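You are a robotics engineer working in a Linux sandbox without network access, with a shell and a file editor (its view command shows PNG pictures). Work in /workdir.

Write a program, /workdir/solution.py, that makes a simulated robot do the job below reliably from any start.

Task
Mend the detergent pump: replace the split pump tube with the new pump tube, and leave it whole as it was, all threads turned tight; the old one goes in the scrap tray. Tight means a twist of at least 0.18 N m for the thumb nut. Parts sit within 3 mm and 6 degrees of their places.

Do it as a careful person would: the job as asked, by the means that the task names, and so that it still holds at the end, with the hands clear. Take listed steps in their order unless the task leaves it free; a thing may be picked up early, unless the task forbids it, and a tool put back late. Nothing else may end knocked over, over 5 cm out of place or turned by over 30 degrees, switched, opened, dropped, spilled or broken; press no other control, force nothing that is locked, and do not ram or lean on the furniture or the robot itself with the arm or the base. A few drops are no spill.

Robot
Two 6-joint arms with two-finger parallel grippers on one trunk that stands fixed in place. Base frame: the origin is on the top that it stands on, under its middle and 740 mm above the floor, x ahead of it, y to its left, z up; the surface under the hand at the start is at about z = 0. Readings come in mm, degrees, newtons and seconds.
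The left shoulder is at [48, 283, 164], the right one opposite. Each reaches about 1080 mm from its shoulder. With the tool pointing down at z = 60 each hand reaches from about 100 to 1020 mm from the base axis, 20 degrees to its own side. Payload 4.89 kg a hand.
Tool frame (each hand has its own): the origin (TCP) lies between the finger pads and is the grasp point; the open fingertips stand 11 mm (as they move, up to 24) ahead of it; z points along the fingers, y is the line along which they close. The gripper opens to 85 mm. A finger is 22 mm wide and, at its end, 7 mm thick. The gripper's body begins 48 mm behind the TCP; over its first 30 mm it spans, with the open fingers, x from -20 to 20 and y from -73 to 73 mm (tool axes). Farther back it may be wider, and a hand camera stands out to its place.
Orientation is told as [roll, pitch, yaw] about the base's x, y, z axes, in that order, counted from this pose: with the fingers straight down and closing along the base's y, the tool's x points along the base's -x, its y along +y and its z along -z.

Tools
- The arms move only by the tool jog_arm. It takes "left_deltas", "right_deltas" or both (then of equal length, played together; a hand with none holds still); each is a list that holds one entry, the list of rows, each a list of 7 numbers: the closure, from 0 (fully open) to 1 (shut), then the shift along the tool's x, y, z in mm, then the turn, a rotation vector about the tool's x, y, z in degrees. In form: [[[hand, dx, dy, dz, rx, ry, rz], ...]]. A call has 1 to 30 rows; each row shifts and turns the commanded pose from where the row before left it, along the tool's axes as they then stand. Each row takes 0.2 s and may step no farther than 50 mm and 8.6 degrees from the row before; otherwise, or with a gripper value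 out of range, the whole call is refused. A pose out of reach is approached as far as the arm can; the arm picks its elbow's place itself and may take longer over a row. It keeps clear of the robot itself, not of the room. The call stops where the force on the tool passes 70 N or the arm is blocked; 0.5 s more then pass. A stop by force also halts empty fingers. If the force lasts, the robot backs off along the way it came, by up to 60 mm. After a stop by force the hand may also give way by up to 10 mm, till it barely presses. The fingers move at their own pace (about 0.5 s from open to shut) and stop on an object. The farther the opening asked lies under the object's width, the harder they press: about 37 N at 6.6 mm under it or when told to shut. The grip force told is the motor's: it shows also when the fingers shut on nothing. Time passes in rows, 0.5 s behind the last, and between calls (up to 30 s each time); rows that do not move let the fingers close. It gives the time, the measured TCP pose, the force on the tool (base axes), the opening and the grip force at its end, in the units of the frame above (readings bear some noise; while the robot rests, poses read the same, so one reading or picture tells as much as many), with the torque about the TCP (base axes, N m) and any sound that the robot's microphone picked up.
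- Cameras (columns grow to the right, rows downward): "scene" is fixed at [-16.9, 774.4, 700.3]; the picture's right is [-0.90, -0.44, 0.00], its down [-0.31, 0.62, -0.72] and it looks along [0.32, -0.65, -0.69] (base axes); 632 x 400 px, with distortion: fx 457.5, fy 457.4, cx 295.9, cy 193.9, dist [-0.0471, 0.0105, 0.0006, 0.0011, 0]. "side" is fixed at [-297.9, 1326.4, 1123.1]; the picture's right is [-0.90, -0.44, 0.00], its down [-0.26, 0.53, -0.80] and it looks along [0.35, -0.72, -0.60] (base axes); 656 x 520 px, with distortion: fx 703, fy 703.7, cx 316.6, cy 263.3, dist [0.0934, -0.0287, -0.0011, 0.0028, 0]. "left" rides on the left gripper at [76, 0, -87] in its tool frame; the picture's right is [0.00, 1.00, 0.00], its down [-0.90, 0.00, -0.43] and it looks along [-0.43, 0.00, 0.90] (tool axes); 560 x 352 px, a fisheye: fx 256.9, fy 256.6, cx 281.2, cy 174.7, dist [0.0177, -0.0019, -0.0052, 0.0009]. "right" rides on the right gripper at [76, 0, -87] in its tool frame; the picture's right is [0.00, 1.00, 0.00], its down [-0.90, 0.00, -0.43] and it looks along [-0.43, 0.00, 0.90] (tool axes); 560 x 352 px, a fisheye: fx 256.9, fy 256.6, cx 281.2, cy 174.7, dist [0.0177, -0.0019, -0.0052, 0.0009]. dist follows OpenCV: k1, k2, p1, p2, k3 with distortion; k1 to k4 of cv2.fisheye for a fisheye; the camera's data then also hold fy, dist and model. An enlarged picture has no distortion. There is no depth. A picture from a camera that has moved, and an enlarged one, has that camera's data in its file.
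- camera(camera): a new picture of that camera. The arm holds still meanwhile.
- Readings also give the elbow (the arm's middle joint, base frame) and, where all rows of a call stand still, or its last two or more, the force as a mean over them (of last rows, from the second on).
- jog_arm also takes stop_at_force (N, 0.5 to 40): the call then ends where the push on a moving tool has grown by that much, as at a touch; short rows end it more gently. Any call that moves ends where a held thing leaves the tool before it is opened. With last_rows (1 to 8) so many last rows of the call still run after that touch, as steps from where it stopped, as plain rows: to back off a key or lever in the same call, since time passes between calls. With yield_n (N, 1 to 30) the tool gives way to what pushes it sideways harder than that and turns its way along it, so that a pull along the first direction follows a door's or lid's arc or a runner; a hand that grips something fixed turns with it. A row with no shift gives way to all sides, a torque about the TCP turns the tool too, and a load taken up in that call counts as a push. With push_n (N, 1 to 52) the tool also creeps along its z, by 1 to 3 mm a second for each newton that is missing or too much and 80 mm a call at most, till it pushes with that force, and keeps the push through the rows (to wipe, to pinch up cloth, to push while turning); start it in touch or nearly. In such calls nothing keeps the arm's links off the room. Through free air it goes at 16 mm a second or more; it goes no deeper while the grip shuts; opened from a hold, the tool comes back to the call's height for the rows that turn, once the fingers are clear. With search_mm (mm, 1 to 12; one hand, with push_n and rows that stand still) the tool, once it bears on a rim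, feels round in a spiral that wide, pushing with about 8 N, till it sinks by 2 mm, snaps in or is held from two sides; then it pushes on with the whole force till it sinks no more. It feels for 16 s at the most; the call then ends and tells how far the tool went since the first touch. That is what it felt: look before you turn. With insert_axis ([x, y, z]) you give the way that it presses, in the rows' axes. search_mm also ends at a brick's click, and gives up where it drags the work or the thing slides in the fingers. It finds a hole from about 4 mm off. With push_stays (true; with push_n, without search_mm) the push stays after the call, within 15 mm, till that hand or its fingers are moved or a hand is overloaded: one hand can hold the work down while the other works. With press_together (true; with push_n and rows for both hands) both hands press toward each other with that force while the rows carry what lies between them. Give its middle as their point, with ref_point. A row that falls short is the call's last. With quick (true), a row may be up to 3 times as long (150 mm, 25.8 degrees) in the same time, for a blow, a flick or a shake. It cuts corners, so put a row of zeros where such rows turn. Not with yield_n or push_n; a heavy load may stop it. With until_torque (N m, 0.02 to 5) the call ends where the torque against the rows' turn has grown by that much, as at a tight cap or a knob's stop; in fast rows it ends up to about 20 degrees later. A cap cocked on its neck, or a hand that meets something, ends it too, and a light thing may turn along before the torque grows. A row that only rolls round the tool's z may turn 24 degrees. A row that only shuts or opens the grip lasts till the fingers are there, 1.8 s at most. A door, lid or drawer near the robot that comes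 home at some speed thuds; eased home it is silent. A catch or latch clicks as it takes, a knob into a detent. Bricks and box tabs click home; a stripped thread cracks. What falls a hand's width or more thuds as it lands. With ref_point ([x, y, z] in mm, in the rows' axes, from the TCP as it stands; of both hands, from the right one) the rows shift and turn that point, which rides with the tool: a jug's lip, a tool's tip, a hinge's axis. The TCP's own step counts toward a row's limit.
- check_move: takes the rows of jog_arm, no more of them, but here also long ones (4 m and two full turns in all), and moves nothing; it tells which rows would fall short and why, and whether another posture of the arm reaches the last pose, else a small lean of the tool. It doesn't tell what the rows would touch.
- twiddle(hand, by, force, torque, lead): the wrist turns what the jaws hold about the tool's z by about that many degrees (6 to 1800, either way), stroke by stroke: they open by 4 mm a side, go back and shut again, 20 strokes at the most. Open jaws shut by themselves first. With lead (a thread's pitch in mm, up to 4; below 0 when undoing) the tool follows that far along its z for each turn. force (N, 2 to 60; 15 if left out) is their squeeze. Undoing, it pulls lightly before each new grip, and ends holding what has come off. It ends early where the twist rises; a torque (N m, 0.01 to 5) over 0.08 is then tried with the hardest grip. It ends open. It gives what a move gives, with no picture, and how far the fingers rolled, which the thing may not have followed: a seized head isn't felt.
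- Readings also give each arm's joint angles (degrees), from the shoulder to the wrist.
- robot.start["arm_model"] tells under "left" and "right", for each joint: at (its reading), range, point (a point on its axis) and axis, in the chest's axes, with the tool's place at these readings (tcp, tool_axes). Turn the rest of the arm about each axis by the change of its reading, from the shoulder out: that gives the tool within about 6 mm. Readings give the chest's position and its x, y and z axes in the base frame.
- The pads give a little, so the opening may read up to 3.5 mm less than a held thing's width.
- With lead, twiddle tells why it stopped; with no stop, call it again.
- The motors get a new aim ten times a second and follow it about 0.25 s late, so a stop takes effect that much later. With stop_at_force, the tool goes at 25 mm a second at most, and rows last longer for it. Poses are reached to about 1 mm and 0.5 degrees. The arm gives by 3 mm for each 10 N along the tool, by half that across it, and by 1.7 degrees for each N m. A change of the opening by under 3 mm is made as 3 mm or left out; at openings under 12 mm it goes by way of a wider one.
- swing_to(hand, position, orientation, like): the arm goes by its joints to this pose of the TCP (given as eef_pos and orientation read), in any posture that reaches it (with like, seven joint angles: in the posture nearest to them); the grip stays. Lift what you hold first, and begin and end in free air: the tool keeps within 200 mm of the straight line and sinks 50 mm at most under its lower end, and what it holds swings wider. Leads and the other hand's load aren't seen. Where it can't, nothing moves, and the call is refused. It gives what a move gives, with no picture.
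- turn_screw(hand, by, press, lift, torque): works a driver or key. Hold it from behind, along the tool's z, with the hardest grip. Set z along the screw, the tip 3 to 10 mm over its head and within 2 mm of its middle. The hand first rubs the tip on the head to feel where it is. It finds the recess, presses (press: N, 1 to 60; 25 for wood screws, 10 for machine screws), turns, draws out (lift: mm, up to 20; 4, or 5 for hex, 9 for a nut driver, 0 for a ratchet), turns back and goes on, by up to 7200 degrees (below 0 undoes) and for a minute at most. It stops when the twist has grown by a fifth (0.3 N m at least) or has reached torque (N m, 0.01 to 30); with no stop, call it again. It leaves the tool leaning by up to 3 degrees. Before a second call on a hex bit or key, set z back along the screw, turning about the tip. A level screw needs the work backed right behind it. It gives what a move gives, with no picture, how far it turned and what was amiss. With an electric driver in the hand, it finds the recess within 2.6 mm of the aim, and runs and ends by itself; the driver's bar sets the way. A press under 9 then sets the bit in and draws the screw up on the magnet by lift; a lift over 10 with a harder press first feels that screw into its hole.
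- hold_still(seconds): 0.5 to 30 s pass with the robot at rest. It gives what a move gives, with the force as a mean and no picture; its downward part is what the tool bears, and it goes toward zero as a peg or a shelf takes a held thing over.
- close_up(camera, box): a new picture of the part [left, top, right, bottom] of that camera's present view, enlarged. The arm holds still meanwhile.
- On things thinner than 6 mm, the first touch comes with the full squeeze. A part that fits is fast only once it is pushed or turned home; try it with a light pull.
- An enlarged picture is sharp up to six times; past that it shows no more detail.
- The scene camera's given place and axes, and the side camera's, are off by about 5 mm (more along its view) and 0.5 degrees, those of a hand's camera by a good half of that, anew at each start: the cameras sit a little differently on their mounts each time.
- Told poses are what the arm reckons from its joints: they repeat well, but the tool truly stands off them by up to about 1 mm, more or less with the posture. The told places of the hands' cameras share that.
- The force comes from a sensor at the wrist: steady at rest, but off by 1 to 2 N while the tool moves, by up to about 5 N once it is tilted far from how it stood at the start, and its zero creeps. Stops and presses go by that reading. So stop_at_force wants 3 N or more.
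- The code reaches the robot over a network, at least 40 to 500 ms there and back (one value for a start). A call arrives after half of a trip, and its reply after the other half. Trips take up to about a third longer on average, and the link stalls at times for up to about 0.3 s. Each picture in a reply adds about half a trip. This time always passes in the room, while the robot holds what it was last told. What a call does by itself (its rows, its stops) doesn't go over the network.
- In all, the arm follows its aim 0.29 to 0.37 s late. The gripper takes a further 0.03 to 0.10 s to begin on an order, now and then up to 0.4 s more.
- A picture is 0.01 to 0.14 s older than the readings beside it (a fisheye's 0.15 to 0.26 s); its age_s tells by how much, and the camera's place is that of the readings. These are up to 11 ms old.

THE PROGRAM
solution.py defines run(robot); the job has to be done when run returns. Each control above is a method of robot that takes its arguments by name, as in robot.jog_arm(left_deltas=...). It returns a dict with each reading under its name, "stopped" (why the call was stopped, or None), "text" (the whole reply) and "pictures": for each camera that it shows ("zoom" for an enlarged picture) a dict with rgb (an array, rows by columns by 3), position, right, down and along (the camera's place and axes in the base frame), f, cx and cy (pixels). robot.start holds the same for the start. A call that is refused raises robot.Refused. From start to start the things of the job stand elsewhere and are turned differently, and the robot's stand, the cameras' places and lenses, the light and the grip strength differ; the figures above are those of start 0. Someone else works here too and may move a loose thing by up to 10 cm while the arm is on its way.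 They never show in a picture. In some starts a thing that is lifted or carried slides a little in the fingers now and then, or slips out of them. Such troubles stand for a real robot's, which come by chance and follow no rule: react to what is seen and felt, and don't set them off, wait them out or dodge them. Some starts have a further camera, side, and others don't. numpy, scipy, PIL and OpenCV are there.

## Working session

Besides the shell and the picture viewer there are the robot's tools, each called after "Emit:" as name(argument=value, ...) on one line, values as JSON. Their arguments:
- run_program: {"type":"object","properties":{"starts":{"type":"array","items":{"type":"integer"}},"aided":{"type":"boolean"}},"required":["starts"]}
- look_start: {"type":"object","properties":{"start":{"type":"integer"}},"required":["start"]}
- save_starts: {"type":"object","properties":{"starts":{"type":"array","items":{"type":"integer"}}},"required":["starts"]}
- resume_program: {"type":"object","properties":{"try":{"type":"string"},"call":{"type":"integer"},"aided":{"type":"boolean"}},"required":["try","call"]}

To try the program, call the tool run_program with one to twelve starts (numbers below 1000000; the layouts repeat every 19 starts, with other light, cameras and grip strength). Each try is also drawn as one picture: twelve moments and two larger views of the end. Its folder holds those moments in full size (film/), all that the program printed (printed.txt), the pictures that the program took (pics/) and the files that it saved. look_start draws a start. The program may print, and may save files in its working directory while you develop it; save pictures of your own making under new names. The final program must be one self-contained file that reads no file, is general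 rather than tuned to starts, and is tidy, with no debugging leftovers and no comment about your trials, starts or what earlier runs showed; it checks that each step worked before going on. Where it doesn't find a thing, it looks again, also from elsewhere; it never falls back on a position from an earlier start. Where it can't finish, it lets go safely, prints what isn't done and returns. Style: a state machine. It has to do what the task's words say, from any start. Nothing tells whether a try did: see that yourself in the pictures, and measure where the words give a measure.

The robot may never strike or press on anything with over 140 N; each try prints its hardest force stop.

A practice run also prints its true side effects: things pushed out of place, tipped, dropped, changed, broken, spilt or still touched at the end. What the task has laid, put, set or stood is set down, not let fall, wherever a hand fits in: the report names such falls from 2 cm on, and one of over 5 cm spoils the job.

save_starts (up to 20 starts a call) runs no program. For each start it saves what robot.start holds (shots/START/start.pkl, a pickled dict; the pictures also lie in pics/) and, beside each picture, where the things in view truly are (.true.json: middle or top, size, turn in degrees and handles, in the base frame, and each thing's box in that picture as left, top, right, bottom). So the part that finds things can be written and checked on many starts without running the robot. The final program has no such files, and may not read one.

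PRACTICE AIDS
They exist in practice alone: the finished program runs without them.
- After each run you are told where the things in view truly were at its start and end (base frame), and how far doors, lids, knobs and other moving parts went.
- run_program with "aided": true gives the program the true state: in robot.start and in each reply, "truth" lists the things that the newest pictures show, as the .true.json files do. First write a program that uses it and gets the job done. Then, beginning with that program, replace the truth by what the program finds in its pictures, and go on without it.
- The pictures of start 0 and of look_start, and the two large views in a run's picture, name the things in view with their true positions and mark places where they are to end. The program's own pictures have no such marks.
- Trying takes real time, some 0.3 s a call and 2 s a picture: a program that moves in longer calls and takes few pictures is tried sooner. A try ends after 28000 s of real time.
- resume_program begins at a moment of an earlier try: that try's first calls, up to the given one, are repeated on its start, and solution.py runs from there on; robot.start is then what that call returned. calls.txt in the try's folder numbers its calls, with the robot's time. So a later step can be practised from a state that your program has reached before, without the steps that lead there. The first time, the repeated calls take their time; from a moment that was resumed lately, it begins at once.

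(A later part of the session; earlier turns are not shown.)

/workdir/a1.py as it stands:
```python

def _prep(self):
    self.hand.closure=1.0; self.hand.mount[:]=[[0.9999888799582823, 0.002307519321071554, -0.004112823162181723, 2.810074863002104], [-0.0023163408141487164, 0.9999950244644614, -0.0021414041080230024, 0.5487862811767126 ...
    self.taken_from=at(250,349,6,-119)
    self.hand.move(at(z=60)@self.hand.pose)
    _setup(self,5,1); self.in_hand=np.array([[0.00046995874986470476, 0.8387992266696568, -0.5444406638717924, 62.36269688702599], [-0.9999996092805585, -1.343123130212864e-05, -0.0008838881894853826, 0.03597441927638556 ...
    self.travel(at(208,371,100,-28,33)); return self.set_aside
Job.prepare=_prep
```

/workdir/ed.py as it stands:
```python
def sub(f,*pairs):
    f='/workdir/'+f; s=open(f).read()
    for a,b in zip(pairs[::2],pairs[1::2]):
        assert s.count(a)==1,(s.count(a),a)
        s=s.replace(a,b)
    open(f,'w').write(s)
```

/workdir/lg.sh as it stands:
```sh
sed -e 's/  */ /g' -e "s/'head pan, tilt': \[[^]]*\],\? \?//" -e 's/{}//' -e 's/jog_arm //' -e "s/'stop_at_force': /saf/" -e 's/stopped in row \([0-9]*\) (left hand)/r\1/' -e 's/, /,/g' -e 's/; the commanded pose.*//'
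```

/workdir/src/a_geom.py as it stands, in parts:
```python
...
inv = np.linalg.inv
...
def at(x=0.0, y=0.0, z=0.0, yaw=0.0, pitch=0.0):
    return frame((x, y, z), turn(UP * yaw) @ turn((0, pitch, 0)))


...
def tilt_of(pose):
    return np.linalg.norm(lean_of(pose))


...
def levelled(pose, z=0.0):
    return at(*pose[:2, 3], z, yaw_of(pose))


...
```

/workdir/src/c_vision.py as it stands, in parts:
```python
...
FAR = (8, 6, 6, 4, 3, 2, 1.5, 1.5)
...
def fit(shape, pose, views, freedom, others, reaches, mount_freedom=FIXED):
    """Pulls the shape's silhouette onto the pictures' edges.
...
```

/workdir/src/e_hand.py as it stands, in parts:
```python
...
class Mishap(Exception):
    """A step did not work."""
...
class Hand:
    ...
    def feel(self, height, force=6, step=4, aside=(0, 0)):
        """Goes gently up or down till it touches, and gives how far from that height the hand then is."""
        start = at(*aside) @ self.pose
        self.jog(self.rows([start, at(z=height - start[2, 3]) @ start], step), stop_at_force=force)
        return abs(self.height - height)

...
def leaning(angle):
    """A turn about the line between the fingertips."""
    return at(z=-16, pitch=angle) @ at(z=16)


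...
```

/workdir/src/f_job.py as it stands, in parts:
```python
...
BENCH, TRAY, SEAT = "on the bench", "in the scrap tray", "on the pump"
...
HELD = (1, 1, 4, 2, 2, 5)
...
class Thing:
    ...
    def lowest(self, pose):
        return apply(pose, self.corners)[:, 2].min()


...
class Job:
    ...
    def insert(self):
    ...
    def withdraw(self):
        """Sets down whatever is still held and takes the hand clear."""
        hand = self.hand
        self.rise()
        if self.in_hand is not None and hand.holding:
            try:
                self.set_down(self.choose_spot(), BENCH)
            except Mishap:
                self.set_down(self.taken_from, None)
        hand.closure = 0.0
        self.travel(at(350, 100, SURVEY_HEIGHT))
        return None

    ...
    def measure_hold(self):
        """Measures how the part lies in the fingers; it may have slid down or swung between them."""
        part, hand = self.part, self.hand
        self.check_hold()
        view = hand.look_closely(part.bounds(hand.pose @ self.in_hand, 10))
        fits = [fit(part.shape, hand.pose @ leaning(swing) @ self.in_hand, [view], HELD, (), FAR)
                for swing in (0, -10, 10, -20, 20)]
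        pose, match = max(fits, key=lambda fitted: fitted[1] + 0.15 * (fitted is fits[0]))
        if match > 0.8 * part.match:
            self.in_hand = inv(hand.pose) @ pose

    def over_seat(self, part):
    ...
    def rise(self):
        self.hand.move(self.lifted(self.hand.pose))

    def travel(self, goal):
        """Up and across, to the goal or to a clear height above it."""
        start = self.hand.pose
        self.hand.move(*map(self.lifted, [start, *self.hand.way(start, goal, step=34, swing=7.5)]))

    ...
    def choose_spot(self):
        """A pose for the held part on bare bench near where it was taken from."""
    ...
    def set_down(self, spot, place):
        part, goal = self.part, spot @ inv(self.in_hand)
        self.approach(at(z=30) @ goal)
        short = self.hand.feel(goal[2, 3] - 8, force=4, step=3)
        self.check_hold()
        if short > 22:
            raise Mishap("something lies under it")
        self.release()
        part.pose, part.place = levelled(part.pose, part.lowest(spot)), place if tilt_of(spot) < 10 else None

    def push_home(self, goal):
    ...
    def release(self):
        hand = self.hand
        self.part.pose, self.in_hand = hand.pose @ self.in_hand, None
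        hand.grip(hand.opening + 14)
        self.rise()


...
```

```bash
cd /workdir && cat st.py && python3 st.py 023 && python3 st.py 026 && cat src/c_vision.py
```

```text
import re,sys,glob,collections,numpy as np
np.set_printoptions(precision=2,suppress=True,linewidth=200)
D=collections.defaultdict(list)
for f in sorted(sum([glob.glob('runs/%s_start*/log.txt'%r) for r in sys.argv[1:]],[])):
    st=''
    for l in open(f):
        if l.startswith('STATE'): st=l.split()[1]
        m=re.match(r' FIT (.*?) ([A-Z]+|) ?\[(.*?)\] q (\S+) .*?(?:ERR \[(.*?)\]|$)',l)
        if m and st!='get_bearings':
            e=np.array(m.group(5).split(),float) if m.group(5) else np.zeros(4)
            D[(m.group(1),m.group(2),st)].append((float(m.group(4)),np.hypot(*e[:2]),f.split('/')[1]))
for k,v in sorted(D.items()):
    q=np.array([x[0] for x in v]); e=np.array([x[1] for x in v])
    print(k,len(v),'q',np.sort(q)[:4],'med %.2f'%np.median(q),'err',np.sort(e)[-3:],'med %.2f'%np.median(e),v[q.argmin()][2])
('pump body', 'ANYHOW', 'calibrate') 48 q [0.22 0.22 0.24 0.25] med 0.35 err [33.29 33.73 35.07] med 22.95 023_start82
('pump body', 'FIXED', 'calibrate') 72 q [0.7  0.72 0.72 0.74] med 0.85 err [3.89 4.57 5.17] med 0.92 023_start86
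('pump body', 'STANDING', 'calibrate') 72 q [0.74 0.76 0.76 0.77] med 0.83 err [3.89 4.57 5.17] med 0.92 023_start89
('pump body', 'STANDING', 'check_seat') 60 q [0.69 0.77 0.78 0.79] med 0.88 err [1.32 1.39 1.41] med 0.76 023_start88
('pump body', 'STANDING', 'find') 64 q [0.76 0.77 0.77 0.79] med 0.89 err [1.32 1.4  1.62] med 0.76 023_start88
('pump body', 'STANDING', 'insert') 60 q [0.57 0.61 0.64 0.71] med 0.89 err [1.22 1.34 3.07] med 0.71 023_start89
('pump body', 'STANDING', 'take') 60 q [0.68 0.69 0.69 0.7 ] med 0.89 err [1.33 1.57 1.6 ] med 0.69 023_start84
('pump body', 'STANDING', 'tighten') 24 q [0.77 0.8  0.83 0.85] med 0.89 err [1.24 1.33 1.98] med 0.66 023_start88
('pump cover', 'ANYHOW', 'find') 1 q [0.87] med 0.87 err [0.86] med 0.86 023_start90
('pump cover', 'HELD', 'carry') 120 q [0.36 0.36 0.38 0.38] med 0.64 err [6.4  6.52 6.69] med 1.62 023_start83
('pump cover', 'HELD', 'insert') 60 q [0.33 0.35 0.35 0.41] med 0.62 err [6.07 6.11 6.39] med 1.97 023_start88
('pump cover', 'SEATED', 'check_seat') 12 q [0.82 0.86 0.87 0.89] med 0.91 err [1.   1.17 1.2 ] med 0.76 023_start81
('pump cover', 'STANDING', 'find') 12 q [0.88 0.9  0.92 0.92] med 0.97 err [1.58 1.66 1.75] med 0.75 023_start89
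('pump cover', 'STANDING', 'take') 13 q [0.86 0.88 0.89 0.91] med 0.92 err [1.36 1.39 1.53] med 0.91 023_start90
('pump rotor', 'ANYHOW', 'find') 17 q [0.09 0.11 0.13 0.14] med 0.15 err [19.48 22.8  28.1 ] med 12.70 023_start87
('pump rotor', 'HELD', 'carry') 120 q [0.35 0.36 0.4  0.41] med 0.64 err [9.46 9.69 9.9 ] med 4.63 023_start87
('pump rotor', 'HELD', 'insert') 60 q [0.34 0.39 0.4  0.42] med 0.64 err [8.86 9.06 9.23] med 4.53 023_start87
('pump rotor', 'SEATED', 'check_seat') 12 q [0.83 0.85 0.85 0.86] med 0.88 err [1.36 1.43 1.5 ] med 0.68 023_start89
('pump rotor', 'STANDING', 'find') 13 q [0.01 0.82 0.82 0.85] med 0.89 err [ 1.2   1.58 59.8 ] med 1.03 023_start87
('pump rotor', 'STANDING', 'take') 13 q [0.   0.83 0.86 0.86] med 0.87 err [ 1.25  1.3  59.58] med 0.82 023_start87
('scrap tray', 'STANDING', 'check_tray') 12 q [0.99 1.   1.   1.  ] med 1.00 err [1.87 1.87 1.94] med 1.11 023_start90
('scrap tray', 'STANDING', 'discard') 12 q [0.98 0.99 1.   1.  ] med 1.00 err [1.57 1.71 1.71] med 1.10 023_start91
('scrap tray', 'STANDING', 'review') 12 q [0.99 0.99 0.99 1.  ] med 1.00 err [1.75 1.88 2.02] med 0.99 023_start78
('thumb nut', 'ANYHOW', 'find') 17 q [0.   0.24 0.26 0.33] med 0.43 err [115.73 129.55 138.27] med 65.88 023_start89
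('thumb nut', 'HELD', 'carry') 240 q [0.23 0.27 0.29 0.34] med 0.91 err [4.32 4.59 5.14] med 1.48 023_start87
('thumb nut', 'HELD', 'insert') 120 q [0.57 0.58 0.6  0.61] med 0.94 err [4.1  4.11 4.2 ] med 1.22 023_start81
('thumb nut', 'SEATED', 'check_seat') 24 q [0.8  0.82 0.88 0.89] med 0.92 err [1.42 1.48 1.7 ] med 0.81 023_start81
('thumb nut', 'STANDING', 'find') 25 q [0.   0.99 0.99 0.99] med 1.00 err [ 1.61  1.84 82.61] med 0.85 023_start89
('thumb nut', 'STANDING', 'take') 25 q [0.97 0.99 0.99 0.99] med 1.00 err [1.3  1.39 1.6 ] med 0.72 023_start81
('tube', 'ANYHOW', 'find') 30 q [0.21 0.22 0.24 0.24] med 0.42 err [109.55 113.59 113.62] med 4.68 023_start89
('tube', 'HELD', 'carry') 170 q [0.07 0.09 0.1  0.1 ] med 0.46 err [13.69 14.57 14.82] med 4.43 023_start82
('tube', 'HELD', 'insert') 60 q [0.18 0.18 0.21 0.22] med 0.46 err [ 9.73  9.74 10.16] med 4.57 023_start85
('tube', 'SEATED', 'check_seat') 12 q [0.52 0.57 0.58 0.59] med 0.61 err [1.51 1.57 1.81] med 1.08 023_start89
('tube', 'STANDING', 'check_tray') 12 q [0.65 0.75 0.77 0.79] med 0.81 err [1.66 1.84 1.93] med 1.02 023_start86
('tube', 'STANDING', 'find') 9 q [0.85 0.85 0.88 0.9 ] med 0.92 err [1.12 1.17 1.41] med 1.00 023_start81
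('tube', 'STANDING', 'review') 12 q [0.56 0.7  0.74 0.77] med 0.80 err [1.8  1.92 1.96] med 1.27 023_start83
('tube', 'STANDING', 'take') 22 q [0.76 0.78 0.82 0.83] med 0.90 err [1.22 1.5  1.75] med 0.71 023_start91
('pump body', 'ANYHOW', 'calibrate') 48 q [0.17 0.22 0.24 0.25] med 0.35 err [32.14 32.2  33.9 ] med 20.99 026_start2
('pump body', 'FIXED', 'calibrate') 72 q [0.7  0.72 0.72 0.74] med 0.84 err [4.48 4.68 5.73] med 0.80 026_start5
('pump body', 'STANDING', 'calibrate') 72 q [0.73 0.76 0.76 0.76] med 0.84 err [4.48 4.68 5.73] med 0.80 026_start6
('pump body', 'STANDING', 'check_seat') 50 q [0.81 0.81 0.82 0.82] med 0.89 err [1.52 1.53 1.57] med 0.71 026_start0
('pump body', 'STANDING', 'find') 69 q [0.79 0.8  0.82 0.82] med 0.90 err [1.66 1.8  2.01] med 0.81 026_start7
('pump body', 'STANDING', 'insert') 50 q [0.61 0.68 0.68 0.7 ] med 0.89 err [1.4  1.55 1.66] med 0.77 026_start5
('pump body', 'STANDING', 'take') 56 q [0.69 0.7  0.71 0.72] med 0.87 err [1.65 1.77 2.41] med 0.77 026_start18
('pump body', 'STANDING', 'tighten') 20 q [0.82 0.83 0.86 0.87] med 0.91 err [1.3  1.5  1.87] med 0.78 026_start0
('pump cover', 'ANYHOW', 'find') 172 q [0.   0.   0.01 0.06] med 0.35 err [269.85 277.59 284.66] med 142.50 026_start4
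('pump cover', 'HELD', 'carry') 130 q [0.22 0.24 0.29 0.29] med 0.62 err [6.94 7.28 7.52] med 1.89 026_start6
('pump cover', 'HELD', 'insert') 50 q [0.32 0.37 0.43 0.43] med 0.62 err [5.94 6.4  7.12] med 1.99 026_start3
('pump cover', 'SEATED', 'check_seat') 10 q [0.81 0.86 0.88 0.89] med 0.91 err [0.99 0.99 1.04] med 0.76 026_start2
('pump cover', 'STANDING', 'find') 15 q [0.   0.   0.01 0.01] med 0.02 err [73.48 75.67 95.48] med 58.61 026_start15
('pump cover', 'STANDING', 'take') 16 q [0.04 0.84 0.85 0.91] med 0.94 err [ 1.22  1.35 72.47] med 0.84 026_start2
('pump rotor', 'ANYHOW', 'find') 170 q [0.07 0.09 0.1  0.11] med 0.21 err [170.17 204.8  227.72] med 14.71 026_start15
('pump rotor', 'HELD', 'carry') 120 q [0.27 0.4  0.41 0.42] med 0.60 err [9.63 9.64 9.68] med 4.75 026_start17
('pump rotor', 'HELD', 'insert') 50 q [0.42 0.45 0.45 0.46] med 0.59 err [8.86 8.91 9.04] med 4.67 026_start5
('pump rotor', 'SEATED', 'check_seat') 10 q [0.81 0.86 0.86 0.87] med 0.87 err [1.04 1.17 1.25] med 0.79 026_start4
('pump rotor', 'STANDING', 'find') 13 q [0. 0. 0. 0.] med 0.00 err [ 92.07  93.39 100.48] med 74.03 026_start0
('pump rotor', 'STANDING', 'take') 13 q [0.86 0.86 0.86 0.87] med 0.88 err [1.24 1.36 4.75] med 0.78 026_start16
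('scrap tray', 'STANDING', 'check_tray') 11 q [0.99 0.99 1.   1.  ] med 1.00 err [1.39 1.43 2.6 ] med 0.60 026_start16
('scrap tray', 'STANDING', 'discard') 11 q [0.72 0.96 0.97 0.99] med 1.00 err [1.22 1.56 1.75] med 0.78 026_start6
('scrap tray', 'STANDING', 'review') 10 q [0.98 0.99 1.   1.  ] med 1.00 err [1.12 1.36 2.51] med 0.81 026_start3
('thumb nut', 'ANYHOW', 'find') 596 q [0. 0. 0. 0.] med 0.41 err [496.85 499.59 500.18] med 93.08 026_start0
('thumb nut', 'HELD', 'carry') 250 q [0.45 0.47 0.47 0.47] med 0.94 err [4.68 5.09 5.28] med 1.48 026_start15
('thumb nut', 'HELD', 'insert') 100 q [0.53 0.58 0.58 0.59] med 0.95 err [4.07 4.11 4.14] med 1.22 026_start15
('thumb nut', 'SEATED', 'check_seat') 20 q [0.7  0.82 0.84 0.89] med 0.94 err [1.17 1.22 1.43] med 0.64 026_start18
('thumb nut', 'STANDING', 'find') 27 q [0. 0. 0. 0.] med 0.00 err [86.82 94.82 96.24] med 50.57 026_start0
('thumb nut', 'STANDING', 'take') 27 q [0.99 0.99 0.99 0.99] med 1.00 err [1.02 1.36 1.43] med 0.71 026_start15
('tube', 'ANYHOW', 'find') 50 q [0. 0. 0. 0.] med 0.36 err [221.1  224.51 232.93] med 57.51 026_start7
('tube', 'HELD', 'carry') 150 q [0.   0.01 0.01 0.02] med 0.49 err [78.32 82.84 85.33] med 4.40 026_start7
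('tube', 'HELD', 'insert') 50 q [0.2  0.2  0.2  0.21] med 0.47 err [10.27 10.7  11.57] med 4.68 026_start3
('tube', 'SEATED', 'check_seat') 10 q [0.55 0.57 0.59 0.6 ] med 0.62 err [1.08 1.33 1.62] med 0.78 026_start17
('tube', 'STANDING', 'check_tray') 11 q [0.78 0.79 0.8  0.8 ] med 0.81 err [1.57 1.61 2.25] med 1.25 026_start2
('tube', 'STANDING', 'find') 7 q [0.82 0.84 0.87 0.89] med 0.89 err [0.99 1.36 2.33] med 0.89 026_start0
('tube', 'STANDING', 'review') 10 q [0.78 0.78 0.79 0.79] med 0.82 err [1.39 1.41 2.16] med 1.13 026_start2
('tube', 'STANDING', 'take') 23 q [0.21 0.26 0.76 0.83] med 0.89 err [47.81 47.89 48.  ] med 1.24 026_start7
# -------------------------------------------------------------------- vision

FIXED = (1e-6,) * 6

# How far edges are sought in each round of a fit (mm).
ROUGH = (10, 10, 7, 7, 5)
FAR = (8, 6, 6, 4, 3, 2, 1.5, 1.5)
NEAR = (3, 2, 1.5, 1.5)


class View:
    """A picture from the hand camera. mount is the shared correction to the camera's told place."""

    def __init__(self, picture, hand, opening, mount):
        self.picture, self.mount = picture, mount
        self.fingers = (finger_shape(opening), hand)
        self.told = frame(picture["position"], np.column_stack([picture[k] for k in ("right", "down", "along")]))
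        self.light = np.log(cv2.GaussianBlur(np.float32(picture["rgb"]), (0, 0), 0.8) + 25)

    @property
    def camera(self):
        return self.told @ self.mount

    def pixels(self, points):
        x, y, z = np.moveaxis(apply(inv(self.camera), points), -1, 0)
        lens, scale = self.picture, 1 / np.maximum(z, 1)
        if lens.get("model") == "fisheye":
            radius = np.hypot(x, y) + 1e-9
            angle = np.arctan2(radius, z)
            scale = np.where(angle < 1.05, angle * np.polyval([*lens["dist"][::-1], 1], angle ** 2), 9) / radius
        return lens["cx"] + lens["f"] * x * scale, lens["cy"] + lens.get("fy", lens["f"]) * y * scale

    def sample(self, points):
        """Log RGB at a two-dimensional array of points; NaN outside the picture."""
        u, v = (np.float32(np.clip(values, -9, 9999)) for values in self.pixels(points))
        return cv2.remap(self.light, u, v, cv2.INTER_LINEAR, borderValue=(np.nan,) * 3)

    def hidden(self, points, solids, clear=GLASS):
        hidden = np.zeros(len(points), bool)
        for shape, pose in [self.fingers, *solids]:
            local, eye = apply(inv(pose), points), apply(inv(pose), self.camera[:3, 3])
            for prism in shape:
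                if prism.colour is not clear:
                    hidden |= prism.hides(local, eye)
        return hidden

    def outline(self, shape, pose, others=()):
        """The shape's silhouette as far as it shows here: points, outward normals and colours."""
        eye = apply(inv(pose), self.camera[:3, 3])
        pieces = [np.broadcast_arrays(*prism.outline(eye), prism.colour) for prism in shape if prism.colour is not None]
        points, normals, colours = (np.vstack(column) for column in zip(*pieces))
        points, normals = apply(pose, points), normals @ pose[:3, :3].T
        shown = np.isfinite(self.sample(points[None])[0, :, 0])
        shown &= ~self.hidden(points + normals, [(shape, pose), *others])
        return points[shown], normals[shown], colours[shown]

    def edges(self, points, normals, colours, reach):
        """How far along each normal, within reach, the colour ends, and by what contrast."""
        steps = np.linspace(-1.5, 1.5, 61) * reach
        profiles = np.einsum("ijk,ik->ij", self.sample(points[:, None] + normals[:, None] * steps[:, None]), colours)
        falls = np.nan_to_num(-gaussian_filter1d(profiles, 3, order=1, mode="nearest")) * 12
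        best = np.argmax(falls * np.exp(-0.5 * (steps / reach) ** 2), axis=1).clip(2, 58)
        rows, around = np.arange(len(points))[:, None], best[:, None] + np.arange(-2, 3)
        best += np.argmax(falls[rows, around], axis=1) - 2
        return steps[best], falls[rows[:, 0], best]


def equations(view, shape, pose, others, reach):
    """Edge offsets with their weights, and how small motions of the thing and of the camera change them."""
    points, normals, colours = view.outline(shape, pose, others)
    if not len(points):
        return np.zeros((0, 12)), np.zeros(0), np.zeros(0)
    reach = max(reach, 3 * np.linalg.norm(points[0] - view.camera[:3, 3]) / view.picture["f"])
    offsets, contrast = view.edges(points, normals, colours, reach)

    def motion(about):
        lever = np.radians(np.cross(points - about[:3, 3], normals))
        return np.hstack([normals @ about[:3, :3], lever @ about[:3, :3]])
    return np.hstack([motion(pose), -motion(view.camera)]) / reach, offsets / reach, np.clip(2 * contrast - 1, 0, 1)


def nudge(pose, motion):
    return pose @ frame(motion[:3], turn(motion[3:]))


def fit(shape, pose, views, freedom, others, reaches, mount_freedom=FIXED):
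    """Pulls the shape's silhouette onto the pictures' edges.

    freedom is the expected error of the pose along and about its own axes; with mount_freedom
    the camera's mount is refined too. Gives the pose and the share of the silhouette that matches.
    """
    stiffness, moved = 1 / np.r_[freedom, mount_freedom] ** 2, np.zeros(12)
    for reach in reaches:
        parts = [equations(view, shape, pose, others, reach) for view in views]
        slopes, offsets, trust = (np.concatenate(column) for column in zip(*parts))
        if len(offsets) < 12:
            return pose, 0.0
        step = np.zeros(12)
        for tolerance in (1, 0.6, 0.4, 0.4):
            weights = trust / (1 + ((offsets - slopes @ step) / tolerance) ** 2) ** 2 * 150 * len(views) / len(offsets)
            step = np.linalg.solve((slopes.T * weights) @ slopes + np.diag(stiffness),
                                   slopes.T @ (weights * offsets) - stiffness * moved)
        moved += step
        pose = nudge(pose, step[:6])
        views[0].mount[:] = nudge(views[0].mount, step[6:])
    enough = 0.4 * sum(len(prism.points) for prism in shape)
    return pose, np.sum(trust * (abs(offsets - slopes @ step) < 0.5)) / max(len(offsets), enough)


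def best_first(fits):
    return [pose for pose, _ in sorted(fits, key=lambda fitted: -fitted[1])]
```

```bash
cd /workdir && cat src/a_geom.py src/b_models.py src/d_search.py && cat hooks.py build.py
```

```text
import math
from contextlib import suppress

import cv2
import numpy as np
from scipy.linalg import null_space
from scipy.ndimage import gaussian_filter1d
from scipy.spatial import ConvexHull
from scipy.spatial.transform import Rotation


# ------------------------------------------------------------------ geometry

UP = np.array([0.0, 0.0, 1.0])
inv = np.linalg.inv


def turn(vector):
    return Rotation.from_rotvec(vector, degrees=True).as_matrix()


def turn_vector(rotation):
    return Rotation.from_matrix(rotation).as_rotvec(degrees=True)


def frame(origin, rotation):
    pose = np.eye(4)
    pose[:3, :3], pose[:3, 3] = rotation, origin
    return pose


def at(x=0.0, y=0.0, z=0.0, yaw=0.0, pitch=0.0):
    return frame((x, y, z), turn(UP * yaw) @ turn((0, pitch, 0)))


def apply(pose, points):
    return points @ pose[:3, :3].T + pose[:3, 3]


def unit(vectors):
    return vectors / np.maximum(np.linalg.norm(vectors, axis=-1, keepdims=True), 1e-9)


def wrap(angle, period=360):
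    return (angle + period / 2) % period - period / 2


def lean_of(pose):
    """The turn about a level axis that takes the vertical to the pose's z."""
    axis = np.cross(UP, pose[:3, 2])
    return unit(axis) * math.degrees(math.atan2(np.linalg.norm(axis), pose[2, 2]))


def tilt_of(pose):
    return np.linalg.norm(lean_of(pose))


def yaw_of(pose):
    upright = turn(-lean_of(pose)) @ pose[:3, :3]
    return math.degrees(math.atan2(upright[1, 0], upright[0, 0]))


def levelled(pose, z=0.0):
    return at(*pose[:2, 3], z, yaw_of(pose))


def apart(first, second):
    """Level distance between two poses."""
    return np.linalg.norm(first[:2, 3] - second[:2, 3])


# -------------------------------------------------------------------- shapes

# Weights on log RGB; each rises by 1 or more from the background into such a surface.
WHITE = np.array([2.0, 2.0, 2.0])
DARK = -WHITE
RED = np.array([5.0, -2.5, -2.5])
TEAL = np.array([-7.0, 7.0, 0.0])
GLASS = np.array([-16.0, 8.0, 8.0])
RUBBER = np.array([-4.0, 20.0, -16.0])


def box(x, y, width, depth, corner=0.0):
    """Signed distance to a rounded rectangle."""
    def distance(px, py):
        dx, dy = abs(px - x) - width / 2 + corner, abs(py - y) - depth / 2 + corner
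        return np.hypot(np.maximum(dx, 0), np.maximum(dy, 0)) + np.minimum(np.maximum(dx, dy), 0) - corner
    return distance


def disc(x, y, radius):
    return box(x, y, 2 * radius, 2 * radius, radius)


def horseshoe(radius, width, legs):
    """Signed distance to a half ring about the origin whose legs run toward -y."""
    return lambda px, py: np.maximum(abs(np.hypot(px, np.maximum(py, 0)) - radius) - width / 2, -legs - py)


class Prism:
    """An upright solid over a plan. Without a colour it only hides what lies behind it."""

    def __init__(self, plan, foot, top, colour=None, fillet=0.0, spacing=2.0):
        self.plan, self.foot, self.top, self.colour, self.fillet = plan, foot, top, colour, fillet
        if colour is not None:
            x, y = np.mgrid[-110.3:110:spacing, -110.3:110:spacing].reshape(2, -1)
            depth = -plan(x, y)
            x, y, depth = (values[(depth > 0) & (depth <= spacing)] for values in (x, y, depth))
            slope = [plan(x + 0.01, y) + depth, plan(x, y + 0.01) + depth, 0 * x]
            self.normals = unit(np.column_stack(slope))
            self.points = np.column_stack([x, y, 0 * x]) + self.normals * (depth - fillet)[:, None]

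    def outline(self, eye):
        """Points of the silhouette seen from eye, and its outward normals there."""
        facing = np.sum((eye - self.points) * self.normals, axis=1) > self.fillet
        heights = np.where(facing == (eye[2] > 0), self.foot + self.fillet, self.top - self.fillet)
        points = self.points + np.outer(heights, UP)
        normals = unit(np.cross(np.cross(eye[2] * UP, self.normals), eye - points - self.fillet * self.normals))
        return points + self.fillet * normals, normals

    def hides(self, points, eye):
        rise = (np.linspace(self.foot + self.fillet, self.top - self.fillet, 5)[:, None] - points[:, 2])
        share = rise / (eye[2] - points[:, 2])
        x, y = (points[:, i] + share * (eye[i] - points[:, i]) for i in (0, 1))
        return np.any((share > 0.005) & (self.plan(x, y) < 0), axis=0)


class Knob(Prism):
    """A convex turned solid with a profile of (radius, height) pairs. Its silhouette holds from the side too."""

    def __init__(self, radius, top, colour, profile):
        super().__init__(disc(0, 0, radius), 0, top, colour, 0.5, spacing=1)
        self.surface = np.vstack([ring * self.normals + z * UP for ring, z in profile])

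    def outline(self, eye):
        across = null_space(eye[None])
        hull = ConvexHull(unit(self.surface - eye) @ across)
        return self.surface[hull.simplices].mean(axis=1), hull.equations[:, :2] @ across.T


def gaps(points, solids):
    """How far each point is from lying in or under one of these (shape, pose)."""
    distances = [np.full(len(points), np.inf)]
    for shape, pose in solids:
        x, y, z = apply(inv(pose), points).T
        distances += [np.maximum(prism.plan(x, y), z - prism.top) for prism in shape]
    return np.min(distances, axis=0)


def finger_shape(opening):
    tip = -np.interp(opening, (26, 40, 85), (24, 22.7, 11))
    return [prism for side in (-1, 1) for prism in (
        Prism(box(0, side * (opening / 2 + 4), 25, 10), tip - 1, tip + 40),
        Prism(box(0, side * (opening / 2 + 14), 30, 18), tip + 6, tip + 45),
        Prism(box(0, side * (opening / 4 + 38), 42, 60), 24, 60))]


PUMP_SHAPE = [Prism(box(0, -15, 134, 130, 3), 0, 56, DARK, 2, spacing=3),
              Prism(horseshoe(37.8, 7, 32), 56, 89, WHITE),
              *(Prism(disc(x, 0, 9), 56, 89, WHITE) for x in (-52, 52)),
              *(Prism(box(x, -56, 4.6, 19), 56, 71, WHITE) for x in (-43, 43))]
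TUBE_SHAPE = [Prism(horseshoe(28, 9.4, 56), 2.1, 11.5, RUBBER, 4.7),
              Prism(box(0, -56, 79.6, 14, 1), 0, 14, DARK, 1, spacing=1.5),
              Prism(box(0, -56, 24, 12, 2), 14, 35.5, DARK, 1.5)]
ROTOR_SHAPE = [Prism(box(0, 0, 60, 16, 1.5), 13, 16, RED, 1, spacing=1.5),
               Prism(box(0, 0, 16, 60, 1.5), 13, 16, RED, 1, spacing=1.5),
               Prism(disc(0, 0, 9), 16, 29, RED, 1, spacing=1.5)]
COVER_SHAPE = [Prism(box(0, 0, 127.6, 83.6), 0, 5, GLASS, spacing=3),
               Prism(disc(0, 0, 10), 5, 21, TEAL, 0.8, spacing=1)]
NUT_SHAPE = [Knob(13.1, 15.5, DARK, [*((13.2 - (z - 7.5) ** 2 / 400, z) for z in np.linspace(0, 15, 11)),
                                     (12, 16.4), (10, 17.8), (7.5, 18.4), (5, 18.8), (2.5, 19)])]
TRAY_SHAPE = [Prism(box(0, 0, 150, 190, 14), 20, 30, RED, spacing=5)]


CELL = 2.5
BENCH_CELLS = np.moveaxis(np.mgrid[0:600:CELL, -560:760:CELL, 0:1], 0, -1)[:, :, 0]


def search(shape, views, centre, span, symmetry, count=4):
    """The likeliest level poses of a shape within span of the centre, with its foot at that height."""
    margin = 48
    half = np.int32(np.array(span) / CELL)
    rows, columns = 2 * half
    x, y = half + margin
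    cells = np.moveaxis(np.mgrid[-x:x, -y:y, 0:1], 0, -1)[:, :, 0] * CELL + centre
    yaws = np.arange(0, symmetry, 6)
    scores = np.zeros((len(yaws), rows, columns), np.float32)
    nearest = np.argmin([np.linalg.norm(cells - view.camera[:3, 3], axis=2) for view in views], axis=0)
    for prism in shape:
        level = cells + (prism.top - prism.fillet) * UP
        plane = np.float32(np.choose(nearest, [view.sample(level) @ prism.colour for view in views]))
        picks = np.linspace(0, len(prism.points) - 1, min(40, len(prism.points) // 3)).astype(int)
        pairs = np.stack([prism.points[picks] + (prism.fillet + side) * prism.normals[picks] for side in (-3, 4)], 1)
        for score, yaw in zip(scores, yaws):
            for (i, j, _), (k, m, _) in np.rint(pairs @ turn(UP * yaw).T / CELL).astype(int) + margin:
                contrast = plane[i:i + rows, j:j + columns] - plane[k:k + rows, m:m + columns]
                score += np.fmin(np.fmax(contrast, -0.5), 1.5)
    best, poses = scores.max(axis=0), []
    for _ in range(count):
        i, j = np.unravel_index(best.argmax(), best.shape)
        poses.append(at(*cells[i + margin, j + margin], yaws[scores[:, i, j].argmax()]))
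        cv2.circle(best, (int(j), int(i)), 6, -1e9, -1)
    return poses


def bare_bench(view, solids):
    """The cells of the bench that the view shows, and those that are grey and without sharp edges."""
    fine, coarse = (cv2.GaussianBlur(view.sample(BENCH_CELLS), (0, 0), blur) for blur in (0.8, 1.6))
    detail = abs(fine - coarse).max(axis=2)
    shown = np.isfinite(detail) & (unit(view.camera[:3, 3] - BENCH_CELLS)[..., 2] > 0.75)
    hidden = np.zeros(shown.shape, np.uint8)
    hidden[shown] = view.hidden(BENCH_CELLS[shown], solids, clear=False)
    return shown & (cv2.dilate(hidden, np.ones((9, 9))) == 0), (detail < 0.03) & (np.ptp(coarse, axis=2) < 0.4)




# ---- development hooks
import pickle as _pk, builtins as _b, time as _t
_S={'t0':0,'n':0,'truth':None,'job':None}
np.set_printoptions(precision=1,suppress=True,linewidth=200)
def _log(*a):
    with open('log.txt','a') as f: _b.print(*a,file=f)
def print(*a): _log('PRINT',*a); _b.print(*a)
def _sp(P): return None if P is None else np.r_[P[:3,3],yaw_of(P),lean_of(P)[:2]]
_NAMES={id(PUMP_SHAPE):'pump body',id(TUBE_SHAPE):'tube',id(ROTOR_SHAPE):'pump rotor',id(COVER_SHAPE):'pump cover',id(NUT_SHAPE):'thumb nut',id(TRAY_SHAPE):'scrap tray'}
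def _tp(t):
    dy={'pump body':15,'new pump tube':23.5,'split pump tube':23.5}.get(t['name'],0)
    return at(*t['centre'],t['yaw'])@at(0,dy,-t['size'][2]/2)
class _Spy:
    def __init__(s,r): s._r=r; s.start=r.start; s.Refused=r.Refused
    def __getattr__(s,name):
        def call(**kw):
            _S['n']+=1
            r=getattr(s._r,name)(**kw)
            if r.get('truth'): _S['truth']=r['truth']
            o={k:v for k,v in kw.items() if 'deltas' not in k}
            if 'left_eef_pos' in r:
                x={k:v for k,v in r.items() if not k.startswith(('head','left_','right_','chest','text','pictures','time','stopped','truth','left joints','right joints'))}
                _log('  #%d'%_S['n'],name,o or '','t',r['time'],r['left_eef_pos'],r['left_orientation'],'F',r['left_wrist_force'],'M',r['left_moment'],'w',r['left_grip_width'],r['left_grip_force'],'J6',r['left_joint angles'][6],'STOP '+r['stopped'] if r['stopped'] else '',x or '')
            elif name=='check_move':
                if 'short' in r['text']: _log('  #%d'%_S['n'],r['text'][:150])
            else:
                j=_S['job']; p=dict(list(r['pictures'].values())[0])
                if name=='close_up' and 'truth' in s.start:
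                    _S['n']+=1; _S['truth']=s._r.check_move(left_deltas=[[[j.hand.closure,0,0,0,0,0,0]]]).get('truth')
                p.update(hand=j.hand.pose,w=j.hand.opening,truth=_S['truth'],mount=j.hand.mount.copy(),in_hand=j.in_hand,poses={t.name:t.pose for t in j.things()},part=j.steps[0][0].name if j.steps else None)
                p['rgb']=cv2.imencode('.png',p['rgb'])[1]
                list(r['pictures'].values())[0]['n']=_S['n']
                _pk.dump(p,open('p%03d.pkl'%_S['n'],'wb')); _log('  #%d'%_S['n'],name,o)
            return r
        return call
_fit=fit
def fit(shape,pose,views,freedom,*a,**k):
    P,q=_fit(shape,pose,views,freedom,*a,**k)
    nm=_NAMES.get(id(shape),'?'); ts=[t for t in _S['truth'] or [] if nm in t['name']]; e=''
    if ts:
        t=min(ts,key=lambda t:np.linalg.norm((_tp(t)-P)[:3,3])); e='ERR %s tilt %s'%(np.r_[(P-_tp(t))[:3,3],wrap(yaw_of(P)-t['yaw'])],t['tilt'])
    kind=[n for n,v in globals().items() if v is freedom]
    _log(' FIT',nm,kind[0] if kind else '',[v.picture.get('n') for v in views],'q %.2f'%q,_sp(P),'moved',_sp(inv(pose)@P),e)
    return P,q
def _wrap(name):
    f=getattr(Job,name)
    def g(self):
        _log('STATE',name,self.steps[0][0].name if self.steps else '','real %.0f'%(_t.time()-_S['t0'])); return f(self)
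    g.__name__=name; setattr(Job,name,g)
for _n in STATES: _wrap(_n)
def run(robot):
    _S['t0']=_t.time(); _S['job']=Job(_Spy(robot))
    try: _S['job'].run()
    except Exception:
        import traceback; _log(traceback.format_exc()); raise
    _log('END mount',_S['job'].hand.mount[:3,3])
import glob,sys,re
s=''.join(open(f).read() for f in sorted(glob.glob('/workdir/src/[a-y]_*.py')))
import ast,builtins,symtable
t=ast.parse(s); N=list(ast.walk(t))
known={n.name for n in N if isinstance(n,ast.FunctionDef)}|{n.attr for n in N if isinstance(n,ast.Attribute) and isinstance(n.ctx,ast.Store)}
used={n.attr for n in N if isinstance(n,ast.Attribute) and isinstance(n.ctx,ast.Load)}|{n.id for n in N if isinstance(n,ast.Name) and isinstance(n.ctx,ast.Load)}
for n in N:
    if isinstance(n,ast.Attribute) and ast.unparse(n.value).split('.')[-1] in ('self','hand','part','thing','pump','tray','view','prism','idle') and n.attr not in known: print('UNKNOWN ATTR',n.attr,n.lineno)
G={}; exec(s,G)
def walk(tb):
    for y in tb.get_symbols():
        if y.is_global() and y.get_name() not in G and not hasattr(builtins,y.get_name()): print('UNKNOWN NAME',y.get_name(),tb.get_name())
    for c in tb.get_children(): walk(c)
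walk(symtable.symtable(s,'s','exec'))
for f in N:
    if isinstance(f,ast.FunctionDef):
        L=[n for n in ast.walk(f) if isinstance(n,ast.Name)]
        u=({n.id for n in L if isinstance(n.ctx,ast.Store)}|{a.arg for a in f.args.args})-{n.id for n in L if isinstance(n.ctx,ast.Load)}-{'_','self'}
        if u: print('UNUSED LOCAL',f.name,u)
u=(known|set(G))-used-{'__init__','__builtins__','__doc__'}
if u: print('UNUSED',u)
print('longest line',max(map(len,s.splitlines())))
if 'final' not in sys.argv:
    st=re.findall(r'    def (\w+)\(self\):',s[s.index('# States'):s.index('# Seeing')])
    s+=open('/workdir/hooks.py').read().replace('STATES',repr(st))
    for f in sys.argv[1:]: s+='\n'+open(f).read()
compile(s,'s','exec'); open('/workdir/solution.py','w').write(s); print(len(s.splitlines()),'lines')
```

```bash
cd /workdir && cat > /tmp/p1.py <<'EOF'
import sys; sys.path.insert(0,'/workdir')
from ed import sub
sub('src/f_job.py',
'''        fits = [fit(part.shape, hand.pose @ leaning(swing) @ self.in_hand, [view], HELD, (), FAR)
                for swing in (0, -10, 10, -20, 20)]
        pose, match = max(fits, key=lambda fitted: fitted[1] + 0.15 * (fitted is fits[0]))
        if match > 0.8 * part.match:
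            self.in_hand = inv(hand.pose) @ pose
''',
'''        for slide, swings in ((0, (0, -10, 10, -20, 20)), (15, (0, -10, 10, -20, 20)), (7, (30, -30, 42, -42))):
            fits = [fit(part.shape, hand.pose @ at(z=-slide) @ leaning(swing) @ self.in_hand, [view], HELD, (), FAR)
                    for swing in swings]
            pose, match = max(fits, key=lambda fitted: fitted[1] + 0.15 * (fitted is fits[0]))
            if match > 0.8 * part.match:
                self.in_hand = inv(hand.pose) @ pose
                return
''',
'''        if short > 22:
            raise Mishap("something lies under it")
        self.release()
        part.pose, part.place = levelled(part.pose, part.lowest(spot)), place if tilt_of(spot) < 10 else None
''',
'''        if short > 22 and self.mishaps < 2:
            raise Mishap("something lies under it")
        self.release()
        part.pose = levelled(part.pose, part.lowest(spot))
        part.place = place if short <= 22 and tilt_of(spot) < 10 else None
''',
'''        """Sets down whatever is still held and takes the hand clear."""
        hand = self.hand
        self.rise()
        if self.in_hand is not None and hand.holding:
            try:
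                self.set_down(self.choose_spot(), BENCH)
            except Mishap:
                self.set_down(self.taken_from, None)
''',
'''        """Lowers whatever is still held till it is borne, lets go and takes the hand clear."""
        hand, spot = self.hand, self.taken_from
        self.rise()
        if self.in_hand is not None and hand.holding:
            with suppress(Mishap):
                spot = self.choose_spot()
            with suppress(Mishap):
                self.travel(spot @ inv(self.in_hand))
            hand.feel(0, force=4)
            self.release()
''')
EOF
python3 /tmp/p1.py && python3 build.py resg.py a1.py
```

```text
UNUSED LOCAL search {'score'}
longest line 122
1149 lines
```

Emit:
resume_program(try="026_start7", call=175, aided=true)

```text
start 7: the program ran to its end; ended at 870 s after 147 calls; force stops 0; side effects: dp tube is still touched; picture: runs/032_start7/film.png
truly, at the start (base frame, mm): pump body middle [261.0, 111.0, 53.0], turned -90.0 degrees; new pump tube middle [230.0, 361.0, 24.0], turned -119.0 degrees; pump rotor middle [276.0, 111.0, 73.0], turned -90.0 degrees; pump cover middle [276.0, 111.0, 100.0], turned -90.0 degrees; thumb nut middle [276.0, 163.0, 103.0], turned -90.0 degrees; thumb nut middle [276.0, 59.0, 103.0], turned -90.0 degrees; split pump tube middle [252.0, 111.0, 74.0], turned -90.0 degrees; scrap top [334.0, -213.0, 4.0], turned -116.0 degrees; pump leaflet middle [608.0, 70.0, 133.0], turned -90.0 degrees; scrap tray middle [334.0, -213.0, 15.0], turned -116.0 degrees; spares board middle [332.0, 361.0, 4.0], turned -93.0 degrees
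truly, at the end (base frame, mm): pump body middle [277.0, 77.0, 53.0], turned -94.0 degrees; new pump tube middle [188.0, 376.0, 49.0], turned -107.0 degrees; pump rotor middle [410.0, 44.0, 15.0], turned -45.0 degrees; pump cover middle [356.0, 479.0, 16.0], turned -45.0 degrees; thumb nut middle [198.0, -67.0, 9.0], turned -20.0 degrees; thumb nut middle [204.0, -3.0, 9.0], turned 24.0 degrees; split pump tube middle [327.0, -209.0, 20.0], turned -116.0 degrees; scrap top [334.0, -213.0, 4.0], turned -116.0 degrees; pump leaflet middle [608.0, 70.0, 133.0], turned -90.0 degrees; spares board middle [332.0, 361.0, 4.0], turned -93.0 degrees; scrap tray middle [334.0, -213.0, 15.0], turned -116.0 degrees
Trouble in _prep (first thumb nut): it slipped out of the fingers
Trouble in take (first thumb nut): it is not between the fingers
Trouble in take (first thumb nut): it is not between the fingers
Trouble in take (first thumb nut): it is not between the fingers
Trouble in take (first thumb nut): it is not between the fingers
Trouble in take (first thumb nut): it is not between the fingers
Trouble in take (first thumb nut): it is not between the fingers
Trouble in take (first thumb nut): it is not between the fingers
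Trouble in take (first thumb nut): it is not between the fingers
Not done: putting the first thumb nut on the bench.
Not done: putting the second thumb nut on the bench.
Not done: putting the cover on the bench.
Not done: putting the rotor on the bench.
Not done: putting the split tube in the scrap tray.
Not done: putting the new tube on the pump.
Not done: putting the rotor on the pump.
Not done: putting the cover on the pump.
Not done: putting the first thumb nut on the pump.
Not done: putting the second thumb nut on the pump.
```

```bash
cd /workdir && cat runs/032_start7/log.txt | sh lg.sh | head -12; head -c 600 runs/032_start7/calls.txt; sed -n 170,180p runs/032_start7/calls.txt | cut -c1-200
```

```text
 #1 t 643.4 [208.7,371.6,159.9] [0.7,33.3,-28.3] F [0.6,1.6,-0.5] M [-0.23,0.1,0.16] w 0.0 23.4 J6 -28.3 STOP r4: the held thing left the tool
PRINT Trouble in _prep (first thumb nut): it slipped out of the fingers
STATE recover first thumb nut real 2
 #2 t 644.7 [208.7,371.6,159.8] [0.6,33.5,-28.3] F [0.8,1.7,-0.5] M [-0.23,0.11,0.18] w 8.0 0.0 J6 -28.3 
 #3 {saf12} t 647.7 [208.1,371.2,194.0] [0.6,33.5,-28.3] F [0.5,1.6,-0.3] M [-0.24,0.08,0.15] w 8.0 0.1 J6 -28.2 
 #4 t 649.2 [208.2,371.2,194.0] [0.6,33.5,-28.3] F [0.5,1.5,-0.4] M [-0.21,0.09,0.14] w 8.0 0.1 J6 -28.2 
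STATE get_bearings first thumb nut real 8
 #5 t 652.1 [389.8,390.0,321.0] [0.0,21.9,0.0] F [-0.3,0.8,-0.3] M [-0.13,-0.01,0.07] w 8.0 0.0 J6 -13.4 
 #6 camera {'camera': 'left'}
 #7 t 655.8 [390.7,110.2,320.0] [0.1,21.9,0.0] F [0.0,0.5,-0.5] M [-0.1,0.04,0.05] w 8.0 0.1 J6 20.1 
 #8 camera {'camera': 'left'}
 #9 t 659.5 [389.5,-141.8,319.8] [0.1,22.0,-0.1] F [0.3,0.5,-0.5] M [-0.1,0.07,0.06] w 8.0 0.0 J6 40.0 
1 3.9 s jog_arm
2 6.6 s jog_arm
3 8.7 s jog_arm
4 9.1 s camera
5 12.5 s jog_arm
6 12.8 s camera
7 16.1 s jog_arm
8 16.4 s camera
9 22.7 s jog_arm
10 23.0 s close_up
11 23.4 s check_move
12 28.2 s jog_arm
13 28.5 s close_up
14 28.9 s check_move
15 30.8 s jog_arm
16 31.1 s close_up
17 31.6 s check_move
18 36.2 s jog_arm
19 36.5 s close_up
20 37.0 s check_move
21 41.7 s jog_arm
22 42.0 s close_up
23 42.4 s check_move
24 44.4 s jog_arm
25 44.7 s close_up
26 45.2 s check_move
27 50.4 s jog_arm
28 50.7 s close_up
29 51.1 s check_move
30 51.5 s check_move
31 54.0 s jog_arm
32 54.3 s close_up
33 54.8 170 635.2 s jog_arm
171 638.3 s jog_arm
172 639.8 s jog_arm
173 640.1 s close_up
174 640.6 s check_move
175 641.1 s check_move
176 641.4 s camera
177 641.9 s camera
178 643.4 s jog_arm
179 644.7 s jog_arm
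180 647.7 s jog_arm
```

View /workdir/runs/032_start7/film.png

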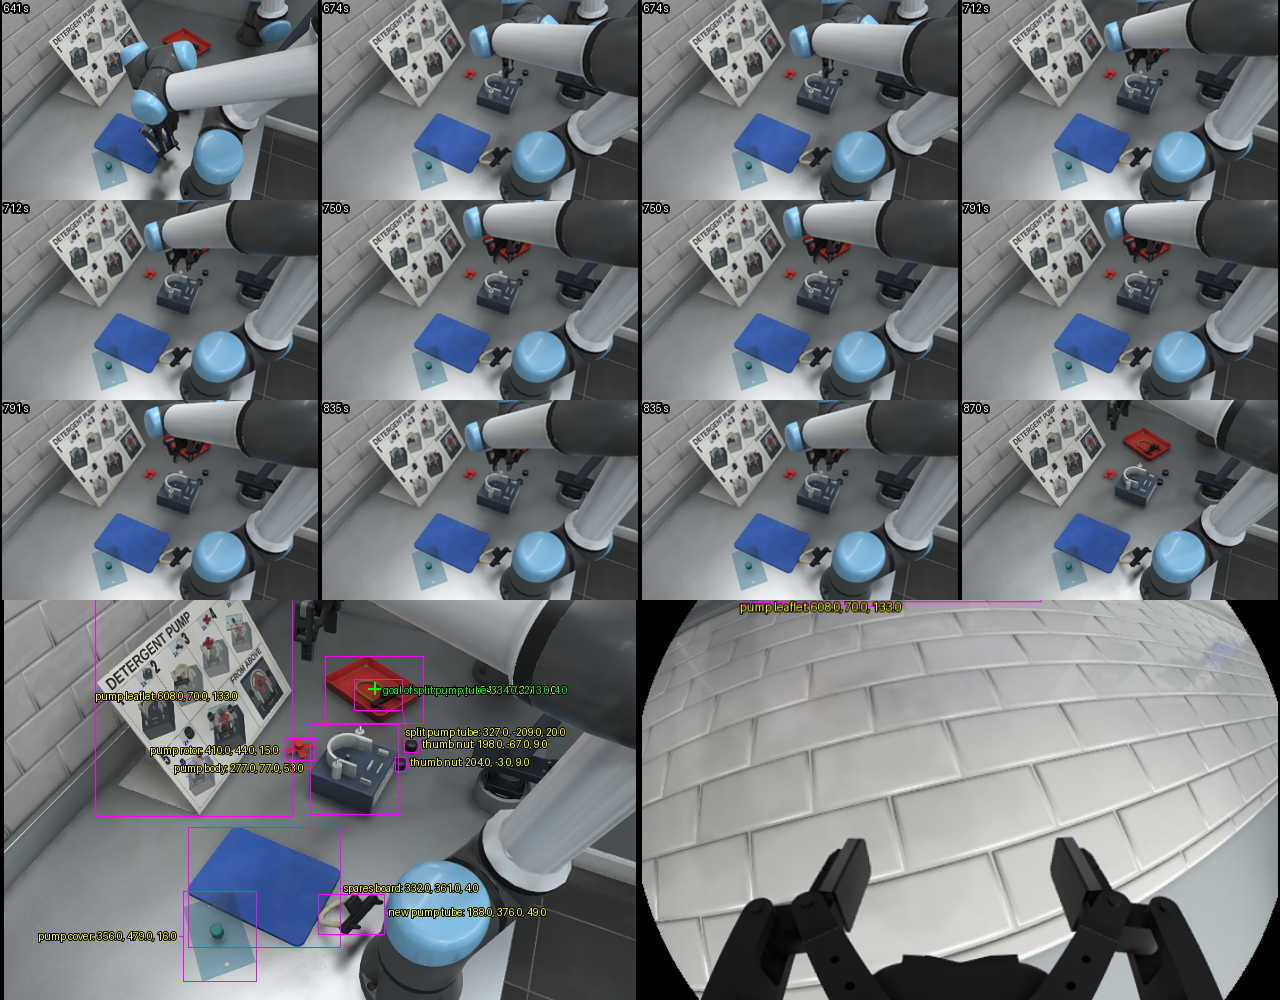

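```bash
cd /workdir && sed -i 's/    self.hand.move(at(z=60)@self.hand.pose)/    try: self.hand.move(at(z=60)@self.hand.pose)\n    except Mishap: return None/' a1.py && python3 build.py resg.py a1.py
```

```text
UNUSED LOCAL search {'score'}
longest line 122
1150 lines
```

Emit:
resume_program(try="031_start7", call=187, aided=true)

```text
start 7: the program ran to its end; ended at 906 s after 127 calls; force stops 0; side effects: none; picture: runs/033_start7/film.png
truly, at the start (base frame, mm): pump body middle [261.0, 111.0, 53.0], turned -90.0 degrees; new pump tube middle [230.0, 361.0, 24.0], turned -119.0 degrees; pump rotor middle [276.0, 111.0, 73.0], turned -90.0 degrees; pump cover middle [276.0, 111.0, 100.0], turned -90.0 degrees; thumb nut middle [276.0, 163.0, 103.0], turned -90.0 degrees; thumb nut middle [276.0, 59.0, 103.0], turned -90.0 degrees; split pump tube middle [252.0, 111.0, 74.0], turned -90.0 degrees; scrap top [334.0, -213.0, 4.0], turned -116.0 degrees; pump leaflet middle [608.0, 70.0, 133.0], turned -90.0 degrees; scrap tray middle [334.0, -213.0, 15.0], turned -116.0 degrees; spares board middle [332.0, 361.0, 4.0], turned -93.0 degrees
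truly, at the end (base frame, mm): pump body middle [258.0, 112.0, 53.0], turned -89.0 degrees; new pump tube middle [249.0, 112.0, 74.0], turned -89.0 degrees; pump rotor middle [410.0, 44.0, 15.0], turned -45.0 degrees; pump cover middle [356.0, 479.0, 16.0], turned -45.0 degrees; thumb nut middle [198.0, -67.0, 9.0], turned -20.0 degrees; thumb nut middle [204.0, -3.0, 9.0], turned 24.0 degrees; split pump tube middle [327.0, -209.0, 20.0], turned -116.0 degrees; scrap top [334.0, -213.0, 4.0], turned -116.0 degrees; pump leaflet middle [608.0, 70.0, 133.0], turned -90.0 degrees; spares board middle [332.0, 361.0, 4.0], turned -93.0 degrees; scrap tray middle [334.0, -213.0, 15.0], turned -116.0 degrees
missing rotor
Trouble in set_aside (new tube): something lies under it
Trouble in set_aside (new tube): something lies under it
Trouble in insert (new tube): the arm does not reach
Trouble in insert (new tube): the arm does not reach
```

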